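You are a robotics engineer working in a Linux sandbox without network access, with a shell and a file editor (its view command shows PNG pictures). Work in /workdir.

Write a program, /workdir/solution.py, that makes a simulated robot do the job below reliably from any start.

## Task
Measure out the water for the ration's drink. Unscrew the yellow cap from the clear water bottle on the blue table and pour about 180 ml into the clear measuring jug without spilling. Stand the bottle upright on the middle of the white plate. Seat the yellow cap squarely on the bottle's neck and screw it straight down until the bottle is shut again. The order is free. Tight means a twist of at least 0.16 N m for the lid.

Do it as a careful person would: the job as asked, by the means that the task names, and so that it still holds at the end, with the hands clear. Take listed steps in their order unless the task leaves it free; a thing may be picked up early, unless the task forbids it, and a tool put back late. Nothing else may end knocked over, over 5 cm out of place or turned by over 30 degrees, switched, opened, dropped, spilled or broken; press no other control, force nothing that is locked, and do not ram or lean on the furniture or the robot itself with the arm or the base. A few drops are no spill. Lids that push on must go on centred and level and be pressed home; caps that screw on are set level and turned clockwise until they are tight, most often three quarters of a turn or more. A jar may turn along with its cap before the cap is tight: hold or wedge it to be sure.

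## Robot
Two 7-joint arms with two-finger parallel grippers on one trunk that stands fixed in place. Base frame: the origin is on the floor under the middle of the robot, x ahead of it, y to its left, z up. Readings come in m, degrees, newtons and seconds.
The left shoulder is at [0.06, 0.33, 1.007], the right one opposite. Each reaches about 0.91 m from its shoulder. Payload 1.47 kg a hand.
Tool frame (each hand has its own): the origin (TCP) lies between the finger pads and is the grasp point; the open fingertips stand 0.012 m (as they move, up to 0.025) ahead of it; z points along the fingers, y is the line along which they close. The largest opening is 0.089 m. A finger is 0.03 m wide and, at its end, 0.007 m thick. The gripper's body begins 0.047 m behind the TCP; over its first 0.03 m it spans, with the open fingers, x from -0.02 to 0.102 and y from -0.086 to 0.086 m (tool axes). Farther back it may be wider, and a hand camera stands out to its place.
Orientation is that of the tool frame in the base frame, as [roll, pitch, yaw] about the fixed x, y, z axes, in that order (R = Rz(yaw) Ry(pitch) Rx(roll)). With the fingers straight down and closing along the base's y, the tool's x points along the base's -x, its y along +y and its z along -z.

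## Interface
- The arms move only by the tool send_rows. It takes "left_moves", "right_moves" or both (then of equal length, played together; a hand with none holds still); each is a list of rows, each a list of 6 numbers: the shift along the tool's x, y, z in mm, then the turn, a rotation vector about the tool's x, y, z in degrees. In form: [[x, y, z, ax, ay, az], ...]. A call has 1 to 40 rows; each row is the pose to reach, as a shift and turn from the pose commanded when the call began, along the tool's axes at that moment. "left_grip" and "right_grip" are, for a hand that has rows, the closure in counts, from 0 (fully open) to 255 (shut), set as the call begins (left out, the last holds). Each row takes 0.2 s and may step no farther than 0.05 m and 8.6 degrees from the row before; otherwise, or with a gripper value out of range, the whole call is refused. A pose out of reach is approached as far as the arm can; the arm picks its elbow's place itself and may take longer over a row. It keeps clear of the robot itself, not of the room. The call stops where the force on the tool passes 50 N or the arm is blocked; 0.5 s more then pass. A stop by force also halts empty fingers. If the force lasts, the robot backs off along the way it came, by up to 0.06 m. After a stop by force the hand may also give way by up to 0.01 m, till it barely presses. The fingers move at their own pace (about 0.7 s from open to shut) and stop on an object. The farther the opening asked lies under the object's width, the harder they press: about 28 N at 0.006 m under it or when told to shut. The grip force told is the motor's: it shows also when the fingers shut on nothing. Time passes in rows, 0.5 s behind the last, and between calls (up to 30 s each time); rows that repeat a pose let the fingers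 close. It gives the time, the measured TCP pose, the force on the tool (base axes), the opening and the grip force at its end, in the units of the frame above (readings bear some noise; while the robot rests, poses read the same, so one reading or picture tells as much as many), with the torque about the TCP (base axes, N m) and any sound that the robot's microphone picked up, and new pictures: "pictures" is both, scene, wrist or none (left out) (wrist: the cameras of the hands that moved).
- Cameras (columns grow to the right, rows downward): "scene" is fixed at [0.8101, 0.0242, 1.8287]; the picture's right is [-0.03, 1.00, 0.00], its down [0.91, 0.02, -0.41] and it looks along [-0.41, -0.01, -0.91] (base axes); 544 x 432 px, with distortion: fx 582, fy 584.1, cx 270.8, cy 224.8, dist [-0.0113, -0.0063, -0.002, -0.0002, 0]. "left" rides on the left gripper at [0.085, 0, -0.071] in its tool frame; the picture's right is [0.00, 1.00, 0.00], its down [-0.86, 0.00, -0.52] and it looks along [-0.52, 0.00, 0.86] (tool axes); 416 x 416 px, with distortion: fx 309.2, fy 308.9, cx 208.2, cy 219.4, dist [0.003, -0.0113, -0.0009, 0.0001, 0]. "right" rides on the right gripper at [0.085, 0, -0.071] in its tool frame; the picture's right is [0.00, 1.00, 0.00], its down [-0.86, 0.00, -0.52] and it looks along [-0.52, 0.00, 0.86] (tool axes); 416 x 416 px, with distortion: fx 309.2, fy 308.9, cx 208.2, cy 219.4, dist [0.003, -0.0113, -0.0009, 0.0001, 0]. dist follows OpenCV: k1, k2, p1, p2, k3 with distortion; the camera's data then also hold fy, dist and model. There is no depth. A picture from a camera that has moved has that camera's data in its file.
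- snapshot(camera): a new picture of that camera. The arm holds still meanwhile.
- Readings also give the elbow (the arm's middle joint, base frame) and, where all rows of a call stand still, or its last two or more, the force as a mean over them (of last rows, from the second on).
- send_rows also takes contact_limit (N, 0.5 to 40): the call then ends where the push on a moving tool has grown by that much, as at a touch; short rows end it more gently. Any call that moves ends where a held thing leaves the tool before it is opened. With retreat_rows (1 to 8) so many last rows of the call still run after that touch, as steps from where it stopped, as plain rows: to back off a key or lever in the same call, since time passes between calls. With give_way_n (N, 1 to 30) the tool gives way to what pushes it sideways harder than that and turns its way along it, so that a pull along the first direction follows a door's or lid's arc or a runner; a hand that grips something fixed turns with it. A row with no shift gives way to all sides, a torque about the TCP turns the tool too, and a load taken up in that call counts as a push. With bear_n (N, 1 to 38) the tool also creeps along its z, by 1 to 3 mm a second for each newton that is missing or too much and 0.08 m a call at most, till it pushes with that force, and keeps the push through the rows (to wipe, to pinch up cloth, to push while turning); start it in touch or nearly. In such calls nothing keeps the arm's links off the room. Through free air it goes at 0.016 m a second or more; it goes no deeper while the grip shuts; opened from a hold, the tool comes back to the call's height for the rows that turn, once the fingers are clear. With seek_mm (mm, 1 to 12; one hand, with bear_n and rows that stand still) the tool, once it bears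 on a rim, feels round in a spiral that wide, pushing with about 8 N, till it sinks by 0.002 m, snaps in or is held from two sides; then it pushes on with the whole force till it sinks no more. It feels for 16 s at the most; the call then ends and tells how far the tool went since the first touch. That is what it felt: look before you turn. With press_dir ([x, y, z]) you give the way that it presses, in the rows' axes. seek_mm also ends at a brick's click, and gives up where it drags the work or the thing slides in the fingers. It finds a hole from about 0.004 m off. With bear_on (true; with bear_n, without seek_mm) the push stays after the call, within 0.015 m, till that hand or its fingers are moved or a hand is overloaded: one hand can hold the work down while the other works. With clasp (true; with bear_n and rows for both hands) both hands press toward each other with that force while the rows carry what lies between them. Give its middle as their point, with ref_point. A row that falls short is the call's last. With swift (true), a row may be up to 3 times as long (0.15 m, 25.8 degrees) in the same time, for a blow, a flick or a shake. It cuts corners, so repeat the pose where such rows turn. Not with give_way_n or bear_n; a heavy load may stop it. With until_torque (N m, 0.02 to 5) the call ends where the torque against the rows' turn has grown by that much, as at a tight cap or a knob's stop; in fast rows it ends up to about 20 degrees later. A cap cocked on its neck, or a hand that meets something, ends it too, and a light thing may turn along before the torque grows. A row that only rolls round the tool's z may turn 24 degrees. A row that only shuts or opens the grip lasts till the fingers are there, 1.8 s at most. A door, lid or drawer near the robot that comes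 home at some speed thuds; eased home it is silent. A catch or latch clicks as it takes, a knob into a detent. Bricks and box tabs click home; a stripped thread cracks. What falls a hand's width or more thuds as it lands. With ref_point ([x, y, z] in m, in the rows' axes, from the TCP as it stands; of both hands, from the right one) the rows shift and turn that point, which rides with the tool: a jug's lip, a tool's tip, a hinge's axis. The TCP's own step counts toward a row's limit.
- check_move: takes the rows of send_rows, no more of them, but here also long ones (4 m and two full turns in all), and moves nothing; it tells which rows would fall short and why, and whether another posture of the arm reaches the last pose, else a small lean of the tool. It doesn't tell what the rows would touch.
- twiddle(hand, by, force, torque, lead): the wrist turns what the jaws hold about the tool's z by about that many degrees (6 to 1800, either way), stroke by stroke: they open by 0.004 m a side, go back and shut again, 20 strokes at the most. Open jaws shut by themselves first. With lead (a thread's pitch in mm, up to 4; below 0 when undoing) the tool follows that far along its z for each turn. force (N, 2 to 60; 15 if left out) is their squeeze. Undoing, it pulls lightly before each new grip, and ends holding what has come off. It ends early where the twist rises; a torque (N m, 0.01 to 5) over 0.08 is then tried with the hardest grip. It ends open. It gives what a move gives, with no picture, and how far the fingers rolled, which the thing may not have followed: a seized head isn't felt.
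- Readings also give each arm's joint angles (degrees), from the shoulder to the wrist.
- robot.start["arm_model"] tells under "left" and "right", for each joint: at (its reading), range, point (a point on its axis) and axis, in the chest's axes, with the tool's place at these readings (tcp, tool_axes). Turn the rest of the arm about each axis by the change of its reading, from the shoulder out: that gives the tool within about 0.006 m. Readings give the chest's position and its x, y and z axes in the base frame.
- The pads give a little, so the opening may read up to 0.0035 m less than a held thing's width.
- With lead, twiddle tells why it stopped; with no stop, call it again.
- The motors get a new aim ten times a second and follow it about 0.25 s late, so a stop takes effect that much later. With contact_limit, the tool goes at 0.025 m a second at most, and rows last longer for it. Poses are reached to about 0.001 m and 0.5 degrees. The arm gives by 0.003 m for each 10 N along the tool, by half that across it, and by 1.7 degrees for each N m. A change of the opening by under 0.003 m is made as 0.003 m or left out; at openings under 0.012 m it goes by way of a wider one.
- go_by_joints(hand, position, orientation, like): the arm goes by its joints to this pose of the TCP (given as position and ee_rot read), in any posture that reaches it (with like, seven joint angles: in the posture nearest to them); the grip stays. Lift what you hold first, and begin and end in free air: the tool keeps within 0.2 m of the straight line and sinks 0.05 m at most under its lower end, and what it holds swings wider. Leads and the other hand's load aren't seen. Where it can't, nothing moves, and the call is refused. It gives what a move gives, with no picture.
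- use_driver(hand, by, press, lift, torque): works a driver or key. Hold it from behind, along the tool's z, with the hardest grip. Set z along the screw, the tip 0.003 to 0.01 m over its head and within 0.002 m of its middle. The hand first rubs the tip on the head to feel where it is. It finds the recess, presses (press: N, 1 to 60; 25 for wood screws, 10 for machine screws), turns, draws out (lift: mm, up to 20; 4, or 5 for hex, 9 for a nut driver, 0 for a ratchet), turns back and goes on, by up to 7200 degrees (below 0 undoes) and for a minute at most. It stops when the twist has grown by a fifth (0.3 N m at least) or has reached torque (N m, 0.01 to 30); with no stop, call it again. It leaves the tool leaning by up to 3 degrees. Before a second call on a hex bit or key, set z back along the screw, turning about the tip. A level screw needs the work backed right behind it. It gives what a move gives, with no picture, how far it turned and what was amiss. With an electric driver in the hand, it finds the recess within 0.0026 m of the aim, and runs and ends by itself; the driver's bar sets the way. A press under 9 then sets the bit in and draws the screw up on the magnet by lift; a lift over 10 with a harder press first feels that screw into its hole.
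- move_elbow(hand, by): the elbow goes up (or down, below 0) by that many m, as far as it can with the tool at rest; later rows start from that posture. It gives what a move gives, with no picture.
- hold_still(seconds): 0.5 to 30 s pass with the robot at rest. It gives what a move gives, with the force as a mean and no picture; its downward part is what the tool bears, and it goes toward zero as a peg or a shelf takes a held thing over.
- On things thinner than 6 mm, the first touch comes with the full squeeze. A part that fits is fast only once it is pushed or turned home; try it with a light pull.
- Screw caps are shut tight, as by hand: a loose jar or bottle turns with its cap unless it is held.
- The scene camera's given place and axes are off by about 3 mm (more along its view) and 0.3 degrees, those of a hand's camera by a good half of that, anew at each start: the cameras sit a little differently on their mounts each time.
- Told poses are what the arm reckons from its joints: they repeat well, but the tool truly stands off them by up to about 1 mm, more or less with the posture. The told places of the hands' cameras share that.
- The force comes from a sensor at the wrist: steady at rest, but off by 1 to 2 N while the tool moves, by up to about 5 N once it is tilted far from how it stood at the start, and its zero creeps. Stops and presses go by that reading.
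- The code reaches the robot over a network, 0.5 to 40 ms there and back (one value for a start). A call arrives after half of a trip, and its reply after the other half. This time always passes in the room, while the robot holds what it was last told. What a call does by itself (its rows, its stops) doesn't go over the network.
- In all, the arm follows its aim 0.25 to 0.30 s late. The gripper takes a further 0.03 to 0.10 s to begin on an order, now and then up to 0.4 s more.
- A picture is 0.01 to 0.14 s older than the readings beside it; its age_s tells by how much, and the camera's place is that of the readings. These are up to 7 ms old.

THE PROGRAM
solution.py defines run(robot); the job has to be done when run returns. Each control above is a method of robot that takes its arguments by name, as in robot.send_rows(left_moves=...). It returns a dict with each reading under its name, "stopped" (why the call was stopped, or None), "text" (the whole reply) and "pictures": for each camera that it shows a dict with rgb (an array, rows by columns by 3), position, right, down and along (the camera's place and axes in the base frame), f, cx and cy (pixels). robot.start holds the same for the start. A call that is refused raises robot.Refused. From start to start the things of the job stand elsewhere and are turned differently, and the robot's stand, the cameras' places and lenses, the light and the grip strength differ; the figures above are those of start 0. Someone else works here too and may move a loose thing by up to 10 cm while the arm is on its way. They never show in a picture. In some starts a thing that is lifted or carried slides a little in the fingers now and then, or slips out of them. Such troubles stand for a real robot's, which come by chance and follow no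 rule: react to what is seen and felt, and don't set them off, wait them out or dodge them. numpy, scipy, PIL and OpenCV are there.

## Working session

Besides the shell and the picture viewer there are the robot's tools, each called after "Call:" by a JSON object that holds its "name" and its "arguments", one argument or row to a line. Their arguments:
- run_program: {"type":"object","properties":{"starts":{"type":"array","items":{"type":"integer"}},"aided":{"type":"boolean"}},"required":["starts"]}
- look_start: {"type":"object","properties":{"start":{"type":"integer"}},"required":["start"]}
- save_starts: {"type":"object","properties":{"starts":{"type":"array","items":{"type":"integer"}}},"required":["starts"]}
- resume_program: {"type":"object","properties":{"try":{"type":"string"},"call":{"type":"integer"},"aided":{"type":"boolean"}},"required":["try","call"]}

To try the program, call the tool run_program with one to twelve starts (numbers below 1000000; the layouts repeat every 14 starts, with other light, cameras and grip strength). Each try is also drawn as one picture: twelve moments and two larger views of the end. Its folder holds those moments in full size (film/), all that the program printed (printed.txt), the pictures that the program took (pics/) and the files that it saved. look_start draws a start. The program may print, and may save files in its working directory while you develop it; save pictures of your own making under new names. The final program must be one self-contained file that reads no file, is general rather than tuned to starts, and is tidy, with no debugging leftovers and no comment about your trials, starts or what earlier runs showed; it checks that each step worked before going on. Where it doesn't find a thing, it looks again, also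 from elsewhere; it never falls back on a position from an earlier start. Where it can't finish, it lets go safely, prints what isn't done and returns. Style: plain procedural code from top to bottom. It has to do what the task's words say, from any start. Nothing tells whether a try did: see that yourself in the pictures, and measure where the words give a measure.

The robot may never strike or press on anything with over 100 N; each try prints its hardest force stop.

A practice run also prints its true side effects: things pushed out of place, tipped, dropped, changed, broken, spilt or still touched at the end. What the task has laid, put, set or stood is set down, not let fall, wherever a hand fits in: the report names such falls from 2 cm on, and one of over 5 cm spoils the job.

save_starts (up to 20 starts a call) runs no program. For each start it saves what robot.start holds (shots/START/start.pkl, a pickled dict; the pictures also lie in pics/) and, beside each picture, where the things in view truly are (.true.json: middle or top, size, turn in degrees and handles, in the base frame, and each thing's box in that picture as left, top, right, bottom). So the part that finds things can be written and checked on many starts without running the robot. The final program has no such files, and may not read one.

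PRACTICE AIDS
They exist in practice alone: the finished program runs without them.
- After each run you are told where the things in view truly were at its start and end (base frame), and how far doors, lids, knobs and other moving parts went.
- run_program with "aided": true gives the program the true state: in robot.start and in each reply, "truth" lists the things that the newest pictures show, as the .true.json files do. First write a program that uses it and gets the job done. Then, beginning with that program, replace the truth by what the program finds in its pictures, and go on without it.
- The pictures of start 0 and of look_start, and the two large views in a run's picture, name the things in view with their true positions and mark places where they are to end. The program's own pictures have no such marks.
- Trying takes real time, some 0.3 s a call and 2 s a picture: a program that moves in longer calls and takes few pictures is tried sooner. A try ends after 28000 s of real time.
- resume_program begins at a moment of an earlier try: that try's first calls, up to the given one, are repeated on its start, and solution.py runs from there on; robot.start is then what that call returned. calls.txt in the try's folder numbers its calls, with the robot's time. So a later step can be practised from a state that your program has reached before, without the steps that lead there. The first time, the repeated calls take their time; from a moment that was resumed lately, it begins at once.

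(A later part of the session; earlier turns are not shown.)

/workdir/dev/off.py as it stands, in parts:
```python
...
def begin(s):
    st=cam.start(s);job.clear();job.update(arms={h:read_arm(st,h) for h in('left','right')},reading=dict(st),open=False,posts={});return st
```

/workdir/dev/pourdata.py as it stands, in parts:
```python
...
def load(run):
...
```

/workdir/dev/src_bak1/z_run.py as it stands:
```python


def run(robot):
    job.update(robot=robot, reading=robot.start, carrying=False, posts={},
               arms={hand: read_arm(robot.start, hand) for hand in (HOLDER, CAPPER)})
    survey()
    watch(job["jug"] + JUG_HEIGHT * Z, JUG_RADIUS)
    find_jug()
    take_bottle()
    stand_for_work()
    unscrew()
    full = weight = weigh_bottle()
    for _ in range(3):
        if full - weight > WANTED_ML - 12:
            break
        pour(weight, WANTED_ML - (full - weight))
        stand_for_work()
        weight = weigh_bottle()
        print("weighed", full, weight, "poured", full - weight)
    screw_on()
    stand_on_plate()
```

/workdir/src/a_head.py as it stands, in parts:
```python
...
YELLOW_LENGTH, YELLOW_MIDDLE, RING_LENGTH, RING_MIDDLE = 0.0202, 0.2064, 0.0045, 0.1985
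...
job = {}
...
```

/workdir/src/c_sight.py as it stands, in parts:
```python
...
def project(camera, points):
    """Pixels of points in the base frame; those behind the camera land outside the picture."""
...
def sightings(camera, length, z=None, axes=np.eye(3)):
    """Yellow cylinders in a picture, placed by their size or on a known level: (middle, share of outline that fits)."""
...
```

```bash
cd /workdir && cat src/e_steps.py src/z_run.py dev/log.py dev/build.sh
```

```text
# ---------------------------------------------------------------- handling the bottle

def side_yaws(place):
    """Headings for the holder's level fingers at a place, and how much each one is disliked."""
    outward = place - job["arms"][HOLDER]["points"][1]
    offsets = np.arange(-60, 61, 10.0)
    return np.degrees(np.arctan2(outward[1], outward[0])) + 30 + offsets, np.abs(offsets) / 40


def finger_heading():
    tool = pose(HOLDER)[1]
    return float(np.degrees(np.arctan2(tool[1, 2], tool[0, 2])))


def side_route(foot, yaw, stages):
    """Level poses at a bottle's stand; each stage is a distance behind it and a height."""
    return [(foot + height * Z - back * heading(yaw), level_tool(yaw)) for back, height in stages]


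def grip_bottle():
    if not 0.052 < set_opening(HOLDER, 0) < 2 * BOTTLE_RADIUS + 0.003:
        set_opening(HOLDER, FULL_OPENING)
        raise Unfinished("the fingers did not close on the bottle")
    job["posts"].pop("bottle", None)


def release_bottle():
    set_opening(HOLDER, FULL_OPENING)
    note_bottle(job["bottle"])


def close_in(first):
    """Go on with the approach, looking before each stage, and grip. If things have moved, back out and say False."""
    yaw, foot = finger_heading(), job["bottle"]
    for stage in range(first, len(APPROACH)):
        if find_bottle([HOLDER, CAPPER] if stage < 3 else [HOLDER]) > 0.03 or (stage < 3 and find_jug() > 0.025):
            move(HOLDER, side_route(foot, yaw, APPROACH[stage - 1::-1]))
            return False
        foot = job["bottle"]
        move(HOLDER, side_route(foot, yaw, APPROACH[stage:stage + 1]), step=0.015)
    grip_bottle()
    return True


def take_bottle():
    """Grasp the standing bottle from the side, unless it is held already."""
    if holds(HOLDER):
        return
    set_opening(HOLDER, FULL_OPENING)
    for _ in range(4):
        yaws, dislikes = side_yaws(job["bottle"])
        routes = [side_route(job["bottle"], yaw, APPROACH) for yaw in yaws]
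        swing_to_route(HOLDER, routes, dislikes, SIDE_POSTURES, ("bottle",))
        if close_in(1):
            return
    raise Unfinished("the bottle did not stay where it was seen")


def carry(routes, dislikes):
    """Carry the upright bottle to the start of the best of some routes, as low as is safe."""
    place, tool = pose(HOLDER)[0], level_tool(finger_heading())
    ways = []
    for height in (CARRY_HEIGHT, JUG_HEIGHT + 0.05):
        z = job["table"] + GRASP_HEIGHT + height
        ways += [[(at_height(place, z), tool), (at_height(route[0][0], z), route[0][1])] + route for route in routes]
    ranked = ranked_routes(HOLDER, ways, np.concatenate([dislikes, np.add(dislikes, 0.7)]))
    if not ranked:
        raise Unfinished("there is no free way to carry the bottle")
    move(HOLDER, ways[ranked[0][1]][:3], step=0.015, turn=4)


def carry_over(spots):
    """Carry the bottle over the best of some spots, each given with its dislike, to stand it there."""
    routes, dislikes = [], []
    for spot, dislike in spots:
        yaws, yaw_dislikes = side_yaws(spot)
        routes += [side_route(spot, yaw, [(0, GRASP_HEIGHT + CARRY_HEIGHT), (0, GRASP_HEIGHT)] + RETREAT) for yaw in yaws]
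        dislikes += list(dislike + yaw_dislikes)
    carry(routes, dislikes)


def set_down(z, stages):
    """Lower the bottle until it stands on a surface at about this height, let go and draw back by some stages."""
    touched = lower(HOLDER, z + GRASP_HEIGHT - 0.015, 3)
    if not touched or not holds(HOLDER):
        raise Unfinished("the bottle was not set down")
    job["bottle"] = at_height(pose(HOLDER)[0], z)
    release_bottle()
    move(HOLDER, side_route(job["bottle"], finger_heading(), RETREAT[:stages]), step=0.012)


def bare_spots(near, room):
    """Bare spots on the table that the capper reaches from above, each with its dislike; the best first."""
    spots = [at_height(cell, job["table"]) for cell in job["cells"][::4, ::4][job["bare distance"][::4, ::4] > room]]
    spots = [spot for spot in spots if apart(spot, job["jug"]) > 0.16 and apart(spot, job["plate"]) > 0.15]
    spots = [near] * (apart(near, job["jug"]) > 0.12 and apart(near, job["plate"]) > 0.13) + spots
    dislikes = [4 * apart(spot, near) + 0.5 * (spot is not near) for spot in spots]
    routes = [[(spot + height * Z, hanging_tool(0)) for height in (0.31, CAP_TOP)] for spot in spots]
    best = {}
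    for cost, index, _ in ranked_routes(CAPPER, routes, dislikes, TOP_POSTURES, ("bottle", "other arm")):
        best.setdefault(index, cost)
    if not best:
        raise Unfinished("there is no bare spot within reach")
    return [(spots[index], cost) for index, cost in best.items()][:8]


def stand_for_work():
    """Have the bottle standing on the table within the capper's reach, and held squarely."""
    take_bottle()
    spots = bare_spots(job["bottle"], 0.065)
    if spots[0][0] is job["bottle"] and np.linalg.norm(pose(HOLDER)[0] - job["bottle"] - GRASP_HEIGHT * Z) < 0.015:
        return
    carry_over(spots)
    set_down(job["table"], 2)  # it may have slid in the fingers, so it is taken anew
    if not close_in(3):
        stand_for_work()


def weigh_bottle():
    """The standing bottle's weight as a volume of water: the load that goes when it is let go just off the table."""
    weights, (place, tool) = [], pose(HOLDER)
    for _ in range(5):
        move(HOLDER, [(place + 0.003 * Z, tool)])
        held = borne_ml(HOLDER)
        release_bottle()
        weights.append(held - borne_ml(HOLDER))
        move(HOLDER, [(place, tool)])
        grip_bottle()
    return float(np.mean(sorted(weights)[1:-1]))


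# ---------------------------------------------------------------- the cap

def centre_over_neck():
    """Bring the capper over the neck and return its axes; two looks from opposite sides cancel the camera's offset."""
    length, height = yellow_part()
    hover, level = (job["bottle"] + (CAP_TOP + above) * Z for above in (0.08, 0.009))
    routes = [[(hover, hanging_tool(yaw + share * turn)) for share in (0, 0.5, 1)] + [(level, hanging_tool(yaw + turn))]
              for yaw in range(0, 360, 30) for turn in (-180, 180)]
    for _ in range(3):
        route = swing_to_route(CAPPER, routes, np.zeros(len(routes)), TOP_POSTURES, ("bottle",))
        seen = []
        for stages in (route[:1], route[1:3]):
            move(CAPPER, stages, turn=8)
            found = [(share, middle) for middle, share in sightings(picture(CAPPER), length, job["bottle"][2] + height)
                     if share > (0.6 if job["open"] else 0.4) and apart(middle, job["bottle"]) < 0.03]
            seen += [max(found, key=lambda sighting: sighting[0])[1]] if found else []
        if len(seen) == 2 and apart(*seen) < 0.012:
            job["bottle"] = at_height(np.mean(seen, 0), job["bottle"][2])
            return route[-1][1]
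        routes = [other for other in routes if abs(other[0][1][:, 0] @ route[0][1][:, 0]) < 0.7]
    raise Unfinished("the bottle's neck is not seen from above")


def feel_cap_top(tool):
    """The height of the cap's top, felt with the shut fingertips."""
    set_opening(CAPPER, 0)
    above = job["bottle"] + (CAP_TOP + SHUT_TIPS_AHEAD + 0.015) * Z
    move(CAPPER, [(at_height(above, pose(CAPPER)[0][2]), tool), (above, tool)])
    if not lower(CAPPER, above[2] - 0.03, 3):
        raise Unfinished("the cap was not felt")
    top = pose(CAPPER)[0][2] - SHUT_TIPS_AHEAD
    move(CAPPER, [(above, tool)])
    set_opening(CAPPER, 0.06)
    return top


def leave_neck():
    place, tool = pose(CAPPER)
    move(CAPPER, [(place + 0.015 * Z, tool)], step=0.005)
    move(CAPPER, [(at_height(place, job["table"] + CAP_TOP + 0.1), tool)])


def open_bottle():
    """Unscrew the cap, which then stays in the capper's fingers."""
    stand_for_work()
    tool = centre_over_neck()
    top = feel_cap_top(tool)
    job["table"], job["table doubt"] = job.setdefault("shut top", top) - CAP_TOP, 0.002
    job["bottle"][2] = job["table"]
    move(CAPPER, [(at_height(job["bottle"], top + 0.009), tool)], step=0.01)
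    if abs(set_opening(CAPPER, 0) - 2 * CAP_RADIUS) > 0.003:
        raise Unfinished("the fingers did not close on the cap")
    for _ in range(3):
        if "come off" in str(call("twiddle", hand=CAPPER, by=-900, force=30, lead=-THREAD_PITCH_MM)["stopped"]):
            job["open"] = True
            leave_neck()
            return
    raise Unfinished("the cap did not come off")


def shut_bottle():
    """Seat the cap and screw it down; it has to end tight and as low as it stood at first."""
    if not job["open"]:
        open_bottle()
    stand_for_work()
    if not holds(CAPPER):
        raise Unfinished("the cap is no longer held")
    tool = centre_over_neck()
    shut = job["bottle"] + (CAP_TOP + 0.009) * Z
    move(CAPPER, [(at_height(shut, pose(CAPPER)[0][2]), tool), (shut + 0.025 * Z, tool)])
    if not lower(CAPPER, shut[2] - 0.004, 4):
        raise Unfinished("the cap did not meet the neck")
    call("send_rows", **{CAPPER + "_moves": [STILL] * 3}, bear_n=5)
    if pose(CAPPER)[0][2] > shut[2] + 0.007:
        raise Unfinished("the cap did not sink onto the neck")
    job["open"] = False
    reading = call("twiddle", hand=CAPPER, by=720, force=30, lead=THREAD_PITCH_MM, torque=1.5 * TIGHT_TORQUE)
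    set_opening(CAPPER, 0.06)
    move(CAPPER, [(shut + 0.04 * Z, pose(CAPPER)[1])])
    top = feel_cap_top(pose(CAPPER)[1])
    leave_neck()
    if "torque" not in str(reading["stopped"]) or abs(top - job["shut top"]) > 0.0012:
        raise Unfinished("the cap is not screwed tight")


# ---------------------------------------------------------------- pouring

def pouring_pose(jug, yaw, tilt):
    """The holder's pose with the bottle tilted toward the jug, its mouth coming over the jug's middle."""
    height = np.interp(tilt, (0, 30, 70, 92, 115), (0.138, 0.11, 0.055, 0.055, 0.095))
    return jug + (JUG_HEIGHT + height) * Z - 0.14 * level_tool(yaw)[:, 1], level_tool(yaw) @ turned(Z, tilt)


def hand_tilt():
    return float(np.degrees(np.arccos(np.clip(pose(HOLDER)[1][2, 0], -1, 1))))


def tilt_bottle(end):
    tilts = np.linspace(hand_tilt(), end, int(abs(end - hand_tilt()) // 4) + 2)[1:]
    move(HOLDER, [pouring_pose(*job["aim"], tilt) for tilt in tilts], turn=6)


def tilt_that_keeps(weight):
    return float(np.interp(weight, KEPT_WEIGHTS[::-1], KEEPING_TILTS[::-1]))


def drained(weights, tilts, seconds):
    """What is left of the weights after some time; the flow grows with the power 1.25 of what a tilt cannot keep."""
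    excess = np.maximum(weights - np.interp(tilts, KEEPING_TILTS, KEPT_WEIGHTS), 0)
    return weights - excess + excess / (1 + OUTFLOW * excess ** 0.25 * seconds) ** 4


def bring_to_jug(weight):
    """Tilt the open bottle to just short of pouring, with its mouth seen to be over the jug."""
    for _ in range(4):
        watch(job["jug"] + JUG_HEIGHT * Z, JUG_RADIUS)
        find_jug()
        for _ in range(3):
            yaws, dislikes = side_yaws(job["jug"])
            carry([[pouring_pose(job["jug"], yaw, tilt) for tilt in (0, 30, 70, 92, 110)] for yaw in yaws], dislikes)
            if find_jug() < 0.012:
                break
        job["aim"] = job["jug"], finger_heading()
        tilt_bottle(tilt_that_keeps(weight + 40) - 2)
        if find_jug() < 0.02 and apart(find_mouth(), job["jug"]) < JUG_RADIUS - 0.025:
            return
        tilt_bottle(0)
        stand_for_work()
    raise Unfinished("the bottle's mouth could not be brought over the jug")


def pour(weight, amount):
    """Pour an amount in small steps of tilt, and return what the bottle must have weighed before.

    The force reading jumps with every move, so only its fall during a rest tells of the flow. Many guesses at the true
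    weight and at how the bottle leans in the fingers are followed at once; each counts by how well it foretells the fall.
    """
    random, count = np.random.default_rng(0), 8000
    before, leans = weight + 0.018 * weight * random.standard_t(4, count), 0.12 * random.standard_t(2, count)
    weights, misfits = before, np.zeros(count)
    clock, load = job["reading"]["time_s"], None
    for _ in range(150):
        last_load, load = load, borne_ml(HOLDER)
        tilt, now = hand_tilt(), job["reading"]["time_s"] - 0.25
        leans += (random.random(count) < 0.002) * random.normal(0, 1.5, count)
        last_weights, weights, clock = weights, drained(weights, tilt + leans, now - clock), now
        if last_load is not None:
            misfits += 4 * np.log1p(((load - last_load - weights + last_weights) / 2.1) ** 2 / 7)
        first, left, soon, settled, lean = np.average(
            [before, weights, drained(weights, tilt + leans, 1), drained(weights, tilt + leans, 1e6), leans],
            axis=1, weights=np.exp(misfits.min() - misfits))
        goal = first - amount
        if soon < goal or (left - settled < 2 and tilt > KEEPING_TILTS[-1] - 1) or not holds(HOLDER):
            break
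        if left - settled < 16 and settled > goal - 4 and tilt < KEEPING_TILTS[-1] - 1:
            tilt_bottle(np.clip(tilt_that_keeps(max(left - 60, goal - 10)) - lean, tilt + 0.4, tilt + 3.9))
            now, load = job["reading"]["time_s"] - 0.4, None
            weights, clock = drained(weights, tilt + leans, now - clock), now
    tilt_bottle(0)
    return first


def measure_out():
    """Pour, weigh the bottle again, and top up if much is missing."""
    for _ in range(4):
        stand_for_work()
        weight = weigh_bottle()
        poured = job.get("full weight", weight) - weight
        if poured > WANTED_ML - 20:
            print(f"By the bottle's weight, the jug holds {poured:.0f} ml.")
            return
        bring_to_jug(weight)
        first = "full weight" not in job
        job.setdefault("full weight", weight)
        weight = pour(weight, WANTED_ML - poured)
        if first:
            job["full weight"] = weight
    raise Unfinished("too little water came out")


# ---------------------------------------------------------------- the plate

def stand_on_plate():
    """Stand the bottle on the plate, draw back and see that it is on the middle."""
    watch(job["plate"] + PLATE_HEIGHT * Z, PLATE_RADIUS)
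    find_plate([CAPPER])
    for _ in range(4):
        take_bottle()
        for _ in range(4):
            carry_over([(job["plate"] + PLATE_FLOOR * Z, 0)])
            if find_plate([CAPPER]) < 0.012:
                break
        set_down(job["table"] + PLATE_FLOOR, len(RETREAT))
        find_bottle([HOLDER])
        find_plate([HOLDER, CAPPER])
        if apart(job["bottle"], job["plate"]) < 0.014:
            return
        move(HOLDER, side_route(job["bottle"], finger_heading(), APPROACH[2:3]))
        close_in(3)
    raise Unfinished("the bottle is not on the middle of the plate")


def run(robot):
    job.update(robot=robot, reading=robot.start, open=False, posts={},
               arms={hand: read_arm(robot.start, hand) for hand in (HOLDER, CAPPER)})
    survey()
    watch(job["jug"] + JUG_HEIGHT * Z, JUG_RADIUS)
    find_jug()
    open_bottle()
    measure_out()
    shut_bottle()
    stand_on_plate()


# ======== development logging (not part of the final program)
import pickle as _pk, time as _tm
np.set_printoptions(precision=4, suppress=True, linewidth=200)
_truth = {}; _last = {}; _scores = []; _log = open("log.txt", "w"); _calls = []
def LOG(*a):
    print(*a, file=_log, flush=True)
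_call0 = call
def call(control, **k):
    r = _call0(control, **k)
    _calls.append((control, k, {a: b for a, b in r.items() if a not in ("pictures", "text")}))
    for t in r.get("truth") or []:
        old = _truth.get(t["name"])
        if t["name"] in ("measuring jug", "side plate") and old and apart(old["centre"], t["centre"]) > 0.003:
            LOG("   !! TRUE MOVE", t["name"], old["centre"], t["centre"], "call", len(_calls)); print("MOVED", t["name"], len(_calls))
        _truth[t["name"]] = t
    if control == "snapshot" and r.get("truth"):
        names = [t["name"] for t in r["truth"]]
        for n, h in (("water bottle", HOLDER), ("lid", CAPPER)):
            if n in names:
                t = _truth[n]; p, R = pose(h); d = R.T @ (np.array(t["centre"]) - p)
                held = job["reading"][h + "_finger_force"] > 10 and np.linalg.norm(d) < 0.06
                state = np.array([*(d * 1000), t["tilt"] - np.degrees(np.arccos(np.clip(R[2, 0] if h == HOLDER else -R[2, 2], -1, 1)))]) if held else np.array([*np.array(t["centre"]) * 1000, t["tilt"]])
                if n not in _last or np.abs(state - _last[n]).max() > 2.5:
                    _last[n] = state; LOG("    ~ true", n, "inhand" if held else "at", np.round(state), "call", len(_calls))
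    if r.get("stopped") or r.get("sound") or control == "twiddle":
        h = k.get("hand") or ("left" if "left_moves" in k else "right")
        LOG("   call", len(_calls), control, h, "t", r["time_s"], "STOP", str(r.get("stopped")).replace("the force on the tool changed by as much as was asked; the commanded pose now lies on the row's line, as far along as the tool got", "touch"), r.get("sound") or "", r[h + "_position"], r[h + "_contact_force"], r[h + "_moment"], r[h + "_opening"], r.get("fingers rolled"))
    return r
def _tru(name):
    t = _truth.get({"bottle": "water bottle", "jug": "measuring jug", "plate": "side plate"}[name])
    if not t: return None
    p = at_height(t["centre"], t["foot_top_z"][0])
    return p - 0.0135 * heading(t["yaw"]) if name == "jug" else p
def _wrap(name, things=(), result=False):
    f = globals().get(name)
    if f is None: return
    def g(*a, **k):
        t0 = _tm.process_time(); n0 = len(_calls)
        out = f(*a, **k)
        if result:
            _scores.append(f"{out[0]:.2f}" if not isinstance(out, list) else "/".join(f"{o[1]:.2f}" for o in out if o[1] > 0.4 and apart(o[0], job.get("bottle", o[0])) < 0.15) or "-")
        elif things:
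            LOG(name, n0, " ".join(f"{n} err {np.round((job[n] - _tru(n)) * 1000, 1) if _tru(n) is not None else job[n]}" for n in things if n in job), *_scores); _scores.clear()
        else:
            LOG(name, f"{n0}-{len(_calls)} t", job["reading"].get("time_s"), round(out, 4) if isinstance(out, (float, np.floating)) else out if isinstance(out, (bool, str)) else "", *(["L", np.round(joints("left")).astype(int), "R", np.round(joints("right")).astype(int)] if name in ("close_in", "carry", "open_bottle") else []))
        return out
    globals()[name] = g
_wrap("survey", ("bottle", "jug", "plate")); _wrap("find_jug", ("jug",)); _wrap("find_plate", ("plate",)); _wrap("find_bottle", ("bottle",))
_wrap("centre_over_neck", ("bottle",))
for _n in ("watch", "take_bottle", "carry", "set_down", "stand_for_work", "weigh_bottle", "feel_cap_top", "open_bottle", "shut_bottle", "measure_out", "close_in", "bring_to_jug", "pour", "stand_on_plate", "seat_cap", "pick_up_cap"): _wrap(_n)
for _n in ("spot_jug", "spot_plate", "sightings"): _wrap(_n, result=True)
_fm0 = find_mouth
def find_mouth():
    m = _fm0(); LOG("find_mouth", len(_calls), "from jug", np.round(1000 * pose(HOLDER)[1].T @ (m - at_height(job["jug"], m[2]))), *_scores); _scores.clear(); return m
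_run0 = run
def run(robot):
    for t in robot.start.get("truth") or []: _truth[t["name"]] = t
    try: _run0(robot)
    except Exception as e:
        import traceback; LOG(traceback.format_exc()); print("FAILED", repr(e), "call", len(_calls))
        for c in ("scene", "left", "right"): picture(c)
    finally:
        _pk.dump(_calls, open("calls.pkl", "wb")); print("calls", len(_calls), "time", job["reading"].get("time_s"))
cd /workdir; cat src/*.py "$@" > solution.py; python3 -m py_compile solution.py
```

```bash
cd /workdir && sh dev/build.sh dev/log.py && ls runs | tail -5
```

```text
021_start8
022_start8
023_start8
024_start8
025_start8
```

Call:
{"name": "run_program", "arguments": {
  "starts": [4,9],
  "aided": true
}}

```text
start 4: the program ran to its end; ended at 184 s after 127 calls; force stops 0; side effects: water bottle/cap is still touched; picture: runs/026_start4/film.png
truly, at the start (base frame, m): water bottle middle [0.59, 0.045, 0.856], turned -149.0 degrees; measuring jug middle [0.434, 0.315, 0.822], turned -11.0 degrees; side plate middle [0.735, -0.231, 0.76], turned -131.0 degrees; lid middle [0.59, 0.045, 0.96], turned -149.0 degrees
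truly, at the end (base frame, m): water bottle middle [0.592, 0.052, 0.856], turned -160.0 degrees; measuring jug middle [0.434, 0.315, 0.822], turned -11.0 degrees; side plate middle [0.735, -0.231, 0.76], turned -131.0 degrees; lid middle [0.526, 0.28, 1.272], turned 106.0 degrees; pouch stand middle [0.743, 0.261, 0.8], turned 135.0 degrees; dial middle [0.587, 0.375, 0.798], turned to 0.0 degrees (shut 0.0, open 355.0); kitchen timer middle [0.587, 0.375, 0.767], turned -45.0 degrees
truly, parts that move: dial turns from 0 (shut) to 355 (open) degrees: 0 at the start, 0 to 0 on the way, 0 at the end; kitchen scale tare button slides from 0 (shut) to 2 (open) mm: -0 at the start, -0 to -0 on the way, -0 at the end
FAILED Unfinished('the bottle is no longer seen standing') call 124
calls 127 time 184.4

start 9: the program ran to its end; ended at 303 s after 182 calls; force stops 0; side effects: none; picture: runs/026_start9/film.png
truly, at the start (base frame, m): water bottle middle [0.54, 0.056, 0.856], turned -178.0 degrees; measuring jug middle [0.521, 0.264, 0.822], turned 81.0 degrees; side plate middle [0.641, -0.18, 0.76], turned 45.0 degrees; lid middle [0.54, 0.056, 0.96], turned -178.0 degrees
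truly, at the end (base frame, m): water bottle middle [0.639, -0.182, 0.863], turned 158.0 degrees; measuring jug middle [0.521, 0.264, 0.822], turned 81.0 degrees; side plate middle [0.641, -0.18, 0.76], turned 45.0 degrees; lid middle [0.639, -0.182, 0.966], turned -15.0 degrees
truly, parts that move: dial turns from 0 (shut) to 355 (open) degrees: 0 at the start, 0 to 0 on the way, 0 at the end; kitchen scale tare button slides from 0 (shut) to 2 (open) mm: -0 at the start, -0 to -0 on the way, -0 at the end
By the bottle's weight, the jug holds 188 ml.
calls 182 time 302.5
```

```bash
cd /workdir && cat runs/026_start4/log.txt; echo ------; cat runs/026_start9/log.txt; ls runs/026_start4/pics | tail -12
```

```text
    ~ true water bottle at [590.  45. 856.   0.] call 3
    ~ true lid at [590.  45. 960.   0.] call 3
survey 0 bottle err [-2.5  1.6  2.7] jug err [-2.8  2.   2.7] plate err [-3.5 -0.4  2.7] 1.00 - 1.00 1.00 - 1.00 1.00 1.00 0.87 0.87 0.38 0.88 0.61 0.75 0.46 0.83 0.44 0.85
watch 4-6 t 7.5 
find_jug 6 jug err [-4.3  0.5  2.7] 0.91
find_bottle 14 bottle err [-2.1 -3.7  3.6] 0.96 -
find_jug 16 jug err [-4.3  0.5  2.7] 0.91
find_bottle 18 bottle err [-1.7 -2.   2.4] 1.00 - 1.00
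find_jug 21 jug err [-4.3  0.5  2.7] 0.91
find_bottle 23 bottle err [-1.4 -0.1  2. ] 1.00
find_bottle 25 bottle err [-1.5 -0.9  1.8] 0.96
close_in 14-28 t 24.6 True L [  25  -20  -16   99   -4  102 -126] R [  52   52  -37  113  138   95 -145]
take_bottle 7-28 t 24.6 
stand_for_work 7-28 t 24.6 
    ~ true water bottle inhand [15.  1.  2. -0.] call 32
centre_over_neck 28 bottle err [-1.5  0.1  1.8] 0.75 0.98
   call 37 send_rows left t 39.8 STOP stopped in row 15 (left hand): touch  [0.5888, 0.0459, 0.9904] [0.0, 0.1, 0.3] [0.02, 0.01, -0.01] 0.0 None
feel_cap_top 34-39 t 42.2 0.9654
   call 42 twiddle left t 74.4 STOP it has come off its thread and is still held  [0.5897, 0.0475, 0.9825] [-0.1, 0.0, -0.5] [0.02, 0.0, 0.0] 0.0312 -291.0
open_bottle 7-44 t 77.2  L [ 50  29 -33  66  16  89 160] R [  51   52  -37  113  138   95 -145]
take_bottle 44-44 t 77.2 
stand_for_work 44-44 t 77.2 
weigh_bottle 44-74 t 109.9 263.6765
watch 74-78 t 115.5 
    ~ true water bottle inhand [15.  0.  6.  0.] call 79
    ~ true lid inhand [ 0.  0. 12.  0.] call 79
find_jug 78 jug err [-1.3  3.5 -1.1] 0.90
carry 79-81 t 124.9  L [ 16 -20 -11  99  -5 102 140] R [  87   19  -31  118  131   64 -140]
    ~ true water bottle inhand [11.  1.  5.  1.] call 82
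find_jug 81 jug err [-1.3  3.5 -1.1] 0.89
find_jug 83 jug err [-1.3  3.5 -1.1] 0.74
find_mouth 85 from jug [-21.  -3.   3.] -
bring_to_jug 74-85 t 129.8 
pour 85-112 t 160.1 262.7603
take_bottle 112-112 t 160.1 
carry 112-113 t 168.6  L [ 16 -20 -11  99  -5 102 140] R [  59   39  -40  121  144   83 -145]
   call 114 send_rows right t 175.5 STOP stopped in row 32 (right hand): touch  [0.5889, 0.046, 0.8524] [0.1, -0.1, 0.8] [-0.09, 0.08, 0.02] 0.0589 None
set_down 113-116 t 179.4 
    ~ true water bottle at [592.  52. 856.   0.] call 117
watch 118-120 t 182.4 
    ~ true lid inhand [ 0.  0.  8. -1.] call 121
watch 121-123 t 184.4 
Traceback (most recent call last):
  File "solution.py", line 1036, in run
    try: _run0(robot)
         ~~~~~^^^^^^^
  File "solution.py", line 974, in run
    measure_out()
    ~~~~~~~~~~~^^
  File "solution.py", line 1017, in g
    out = f(*a, **k)
  File "solution.py", line 930, in measure_out
    stand_for_work()
    ~~~~~~~~~~~~~~^^
  File "solution.py", line 1017, in g
    out = f(*a, **k)
  File "solution.py", line 748, in stand_for_work
    if not close_in(3):
           ~~~~~~~~^^^
  File "solution.py", line 1017, in g
    out = f(*a, **k)
  File "solution.py", line 669, in close_in
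    if find_bottle([HOLDER, CAPPER] if stage < 3 else [HOLDER]) > 0.03 or (stage < 3 and find_jug() > 0.025):
       ~~~~~~~~~~~^^^^^^^^^^^^^^^^^^^^^^^^^^^^^^^^^^^^^^^^^^^^^
  File "solution.py", line 1017, in g
    out = f(*a, **k)
  File "solution.py", line 617, in find_bottle
    raise Unfinished("the bottle is no longer seen standing")
<run_path>.Unfinished: the bottle is no longer seen standing

------
survey 0 bottle err [-1.4 -1.7  0.4] jug err [ 3.2 -1.4  0.4] plate err [1.6 2.3 0.4] 1.00 1.00 1.00 0.91 0.89 0.61 0.87 0.49 0.80
watch 0-2 t 3.7 
    ~ true water bottle at [540.  56. 856.   0.] call 3
    ~ true lid at [540.  56. 960.   0.] call 3
find_jug 2 jug err [ 1.7 -4.4  0.4] 0.89
find_bottle 10 bottle err [-1.9 -2.7  1.8] 1.00 0.79
find_jug 12 jug err [ 1.7 -4.4  0.4] 0.89
find_bottle 14 bottle err [-1.1 -1.1  1.1] 1.00 0.77 1.00
find_jug 17 jug err [ 1.7 -4.4  0.4] 0.89
find_bottle 19 bottle err [-1.4 -0.9  0.8] 1.00
find_bottle 21 bottle err [-1.1  1.   0.3] 0.94
close_in 10-24 t 21.6 True L [  26    3  -17   77    3  102 -125] R [  38   47  -23  111  118   95 -150]
take_bottle 3-24 t 21.6 
stand_for_work 3-24 t 21.6 
    ~ true water bottle inhand [17.  1. -1.  0.] call 28
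centre_over_neck 24 bottle err [-0.2  0.6  0.3] 0.83 0.73
   call 33 send_rows left t 38.1 STOP stopped in row 13 (left hand): touch  [0.5395, 0.0563, 0.9912] [-0.4, 0.1, 0.5] [0.02, 0.0, 0.0] 0.0 None
feel_cap_top 30-35 t 40.5 0.9662
   call 38 twiddle left t 73.6 STOP it has come off its thread and is still held  [0.5384, 0.0559, 0.9838] [0.2, -0.2, -0.2] [0.04, 0.03, -0.01] 0.0308 -281.0
open_bottle 3-40 t 76.4  L [ 44  16 -18  81   4  84 158] R [  39   47  -25  111  118   95 -150]
take_bottle 40-40 t 76.4 
stand_for_work 40-40 t 76.4 
weigh_bottle 40-70 t 110.3 293.578
watch 70-72 t 113.2 
    ~ true water bottle inhand [17.  0.  2. -0.] call 73
    ~ true lid inhand [ 0.  0. 16.  0.] call 73
find_jug 72 jug err [-2.8 -2.9 -0.3] 0.91
carry 73-74 t 120.4  L [ 34   2 -25  78   0 102 144] R [  66   16  -11  117  144   50 -152]
find_jug 74 jug err [-2.8 -2.9 -0.3] 0.90
find_jug 76 jug err [-1.3 -2.9 -0.3] 0.70
find_mouth 78 from jug [-20.  -3.   1.] -
bring_to_jug 70-78 t 125.3 
pour 78-106 t 156.9 291.2893
take_bottle 106-106 t 156.9 
carry 106-107 t 163.7  L [ 34   2 -25  78   0 102 144] R [  44   33  -25  122  126   85 -150]
   call 108 send_rows right t 172.5 STOP stopped in row 40 (right hand): touch  [0.539, 0.057, 0.8401] [3.1, -0.9, -0.3] [0.12, -0.05, 0.47] 0.0604 None
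set_down 107-110 t 176.5 
    ~ true water bottle at [540.  60. 856.   0.] call 111
find_bottle 110 bottle err [-1.4  1.8 -0.3] 0.48/0.85
find_bottle 112 bottle err [-1.2  1.7 -0.3] 0.46/0.85
close_in 110-115 t 181.3 True L [ 34   2 -25  78   0 102 144] R [  42   43  -22  118  129   89 -154]
stand_for_work 106-115 t 181.3 
weigh_bottle 115-145 t 215.4 103.6357
measure_out 40-145 t 215.4 
take_bottle 145-145 t 215.4 
stand_for_work 145-145 t 215.4 
    ~ true water bottle inhand [18.  0.  1. -0.] call 149
centre_over_neck 145 bottle err [-0.2  0.1 -0.3] 1.00/0.62 1.00
   call 153 send_rows left t 231.1 STOP stopped in row 18 (left hand): touch  [0.5399, 0.0628, 0.9783] [0.0, 0.0, 0.8] [-0.08, 0.1, -0.01] 0.0308 None
   call 155 twiddle left t 258.9 STOP the twist at the wrist rose to the torque asked for  [0.5398, 0.063, 0.9754] [0.0, -0.2, 0.0] [0.03, -0.01, -0.01] 0.0472 258.0
   call 160 send_rows left t 267.2 STOP stopped in row 13 (left hand): touch  [0.5404, 0.0637, 0.9912] [-0.3, 0.2, 0.7] [0.02, 0.01, 0.0] 0.0 None
feel_cap_top 157-162 t 269.8 0.9662
shut_bottle 145-164 t 272.1 
watch 164-172 t 281.9 
    ~ true lid at [540.  63. 960.   0.] call 173
find_plate 172 plate err [-2.4 -1.7 -0.3] 0.79
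take_bottle 173-173 t 281.9 
carry 173-174 t 287.4  L [ 13   1  -3  86  26  81 113] R [  28   33  -36  126  127   90 -148]
    ~ true lid at [ 640. -183. 1027.    0.] call 175
find_plate 174 plate err [-2.4 -1.7 -0.3] 0.79
   call 177 send_rows right t 297.2 STOP stopped in row 3 (right hand): touch  [0.6389, -0.1825, 0.8452] [2.5, -0.6, -0.4] [0.05, -0.07, 0.35] 0.0588 None
set_down 175-179 t 302.5 
    ~ true water bottle at [ 639. -182.  863.    0.] call 180
    ~ true lid at [ 639. -182.  966.    0.] call 180
find_bottle 179 bottle err [1.8 2.4 0.2] 0.60 0.98
find_plate 181 plate err [-0.4  2.3 -0.3] 0.79
stand_on_plate 164-182 t 302.5 
139_scene.json
139_scene.png
142_left.json
142_left.png
145_left.json
145_left.png
146_scene.json
146_scene.png
147_left.json
147_left.png
148_right.json
148_right.png
```

View /workdir/runs/026_start4/film.png

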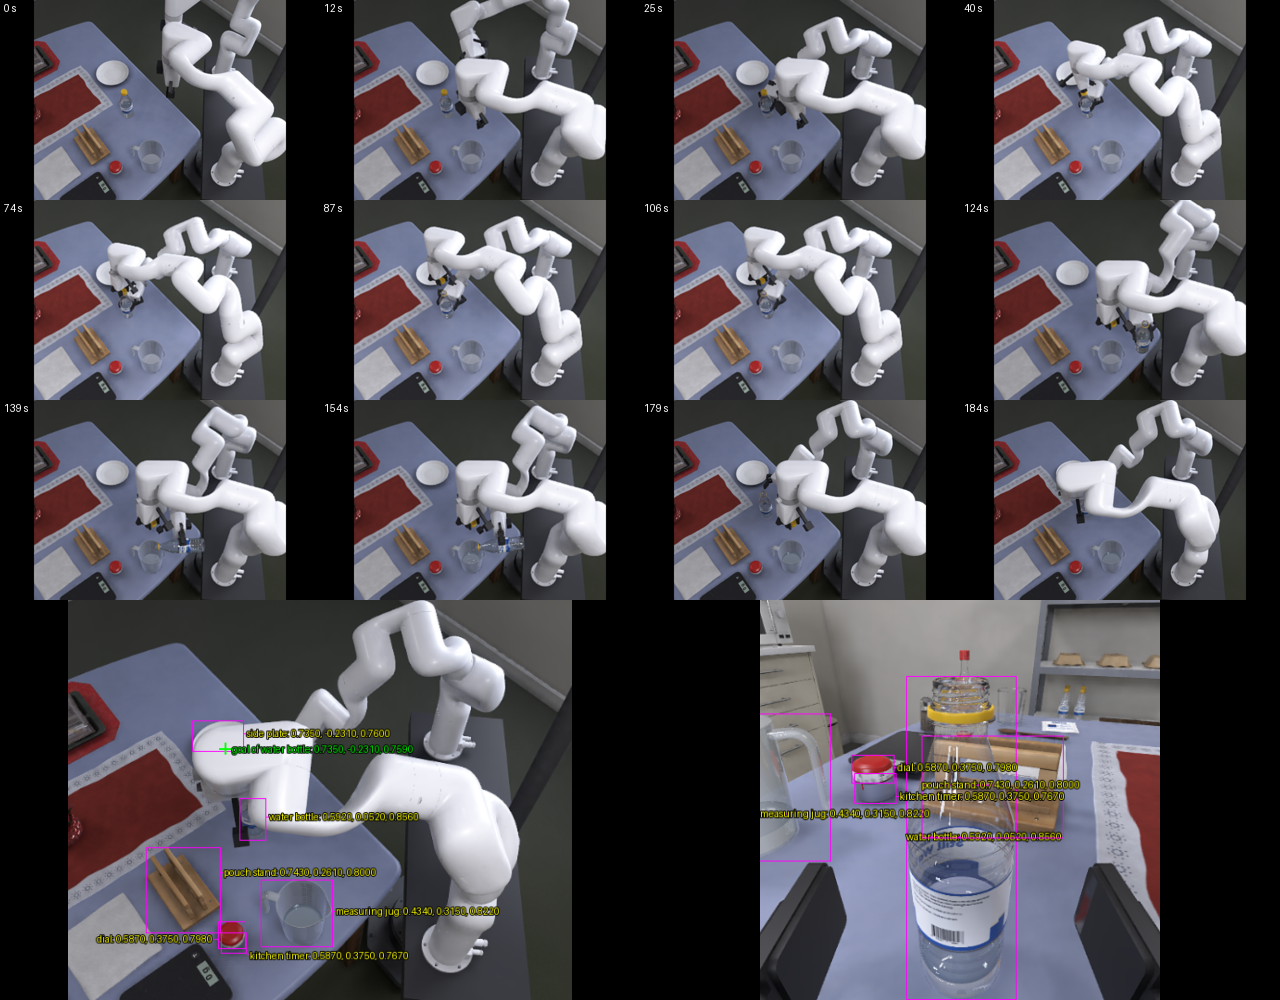

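```bash
cd /workdir && ls runs/026_start4/pics | tail -22 | tr '\n' ' '; cat dev/shots.py; cat dev/off.py; cat dev/cam.py; cat dev/t18.py | head -60
```

```text
093_left.json 093_left.png 097_left.json 097_left.png 099_left.json 099_left.png 100_left.json 100_left.png 138_right.json 138_right.png 139_scene.json 139_scene.png 142_left.json 142_left.png 145_left.json 145_left.png 146_scene.json 146_scene.png 147_left.json 147_left.png 148_right.json 148_right.png import pickle,glob,numpy as np,cam,warnings,os
from scipy.spatial.transform import Rotation
def shots(pattern):
    for run in sorted(glob.glob(pattern)):
        if not os.path.exists(f'{run}/calls.pkl'):continue
        calls=pickle.load(open(f'{run}/calls.pkl','rb'));files=[f for f in sorted(glob.glob(f'{run}/pics/*.png')) if not os.path.basename(f).startswith('000')]
        reading={};k=0;known={}
        for i,(c,a,r) in enumerate(calls):
            reading={**reading,**r}
            if c=='snapshot':
                f=files[k];k+=1;assert a['camera'] in f,(run,f,a)
                seen={t['name']:t for t in r.get('truth') or []};known={**known,**seen}
                yield dict(run=run,file=f,call=i+1,name=a['camera'],reading=reading,truth=seen,known=known)
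def tool(r,h):return Rotation.from_euler('xyz',r[h+'_ee_rot'],degrees=True).as_matrix()
import sys,time,glob,pickle;sys.path.insert(0,'dev')
import cam,tile
exec(''.join(open(f).read() for f in sorted(glob.glob('src/[a-y]_*.py'))))
np.set_printoptions(precision=3,suppress=True,linewidth=200)
def setq(h,q):
    p,R,_,_=chain(h,q);job['reading'][h+'_joint angles']=list(q);job['reading'][h+'_position']=list(p[0])
    with warnings.catch_warnings():
        warnings.simplefilter('ignore');job['reading'][h+'_ee_rot']=list(Rotation.from_matrix(R[0]).as_euler('xyz',degrees=True))
def begin(s):
    st=cam.start(s);job.clear();job.update(arms={h:read_arm(st,h) for h in('left','right')},reading=dict(st),open=False,posts={});return st
import numpy as np,cv2,json,pickle
def project(c,P):
    d=np.asarray(P,float)-c['position'];z=d@np.asarray(c['along']);x=d@np.asarray(c['right'])/z;y=d@np.asarray(c['down'])/z
    k1,k2,p1,p2,k3=c['dist'];r2=x*x+y*y;g=1+r2*(k1+r2*(k2+r2*k3))
    return np.stack([c['f']*(x*g+2*p1*x*y+p2*(r2+2*x*x))+c['cx'],c['fy']*(y*g+p1*(r2+2*y*y)+2*p2*x*y)+c['cy']],-1)
def rays(c,uv):
    K=np.array([[c['f'],0,c['cx']],[0,c['fy'],c['cy']],[0,0,1]])
    n=cv2.undistortPoints(np.asarray(uv,float).reshape(-1,1,2),K,np.asarray(c['dist'],float)).reshape(-1,2)
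    return n[:,:1]*c['right']+n[:,1:]*c['down']+c['along']
def onz(c,uv,z):
    d=rays(c,uv);return c['position']+d*((z-c['position'][2])/d[:,2:])
def load(png):
    c=json.load(open(png[:-4]+'.json'))
    for k in('position','right','down','along','dist'):c[k]=np.array(c[k],float)
    c['rgb']=cv2.imread(png)[:,:,::-1].copy();return c
def start(s): return pickle.load(open(f'/workdir/shots/{s}/start.pkl','rb'))
def things(s):
    o={}
    for c in ('scene','left','right'):
        for t in json.load(open(f'/workdir/shots/{s}/pics/000_{c}.true.json'))['things']: o[t['name']]=t
    return o
exec(open('dev/off.py').read())
from shots import *
begin(0);job['table']=0.7495
last={}
for s in shots('runs/01[01]_*'):
    r=s['reading'];last[s['run']]=s
    if s['name']!='left' or 'left_opening' not in r or not 0.028<r['left_opening']<0.034 or 'water bottle' not in s['truth']:continue
    b=s['truth']['water bottle'];c=cam.load(s['file'])
    if r['left_position'][2]<1.06 and b['tilt']<2:
        mid=np.array([*b['centre'][:2],b['foot_top_z'][0]+RING_MIDDLE])
        print('top ',s['file'],[((1000*(m-mid)).round(1)[:2],round(float(q),2)) for m,q in sightings(c,RING_LENGTH,mid[2])],'free',[((1000*(m-mid)).round(1),round(float(q),2)) for m,q in sightings(c,RING_LENGTH) if q>0.5])
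    if b['tilt']>60:
        R=tool(r,'right');p=np.array(r['right_position']);nom=p+(RING_MIDDLE-GRASP_HEIGHT)*R[:,0]
        print('tilt',s['file'],'true',(1000*R.T@(np.array(b['centre'])-p)).round(),[((1000*R.T@(m-nom)).round(),round(float(q),2)) for m,q in sightings(c,RING_LENGTH,nom[2],R[:,[1,2,0]])])
for run,s in last.items():
    if s['name']=='right' and 'side plate' in s['truth']:
        t=np.array(s['truth']['side plate']['centre']);sc,p=spot_plate(cam.load(s['file']),t+[0.02,0.01,0],0.12);print(run,round(sc,2),(1000*(p-t))[:2].round())
```

```bash
cd /workdir && cat > dev/t20.py <<'E'
exec(open('dev/off.py').read())
begin(0);job['table']=0.7495
mid=np.array([0.592,0.052,0.75+RING_MIDDLE])
ims=[]
for f in ['138_right','139_scene','142_left','145_left']:
    c=cam.load(f'runs/026_start4/pics/{f}.png')
    print(f,[((1000*(m-mid)).round(1)[:2],round(float(q),2)) for m,q in sightings(c,RING_LENGTH,mid[2])], c['position'])
    fine = cv2.resize(cv2.GaussianBlur(c["rgb"].astype(np.float32), (0, 0), 0.6), None, fx=2, fy=2)
    red, green, blue = fine.transpose(2, 0, 1)
    mask = np.uint8((red + green - 2 * blue > 0.25 * (red + green + 60)) & (green - blue > 0.6 * (red - blue)))
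    u,v=(2*project(c,mid)).astype(int)
    im=cv2.resize(c['rgb'],None,fx=2,fy=2)[:,:,::-1].copy()
    im2=im.copy();im2[mask>0]=(255,0,255)
    pad=lambda a:cv2.copyMakeBorder(a,200,200,200,200,0)[v+50:v+350,u+50:u+350]
    ims.append(np.vstack([pad(im),pad(im2)]))
cv2.imwrite('dev/v.png',np.hstack(ims))
E
python3 dev/t20.py
```

```text
138_right [(array([111.9,  32.5]), 0.54), (array([120.2,  24.8]), 0.54), (array([0.8, 4.8]), 0.78)] [ 0.53  -0.082  0.983]
139_scene [(array([-171.7,  149.7]), 0.96)] [0.319 0.822 2.04 ]
142_left [(array([0.6, 1.6]), 0.96), (array([-18.5,  62.4]), 0.07)] [0.519 0.305 1.215]
145_left [(array([-26.7, 105.7]), 0.07)] [0.497 0.388 1.3  ]
```

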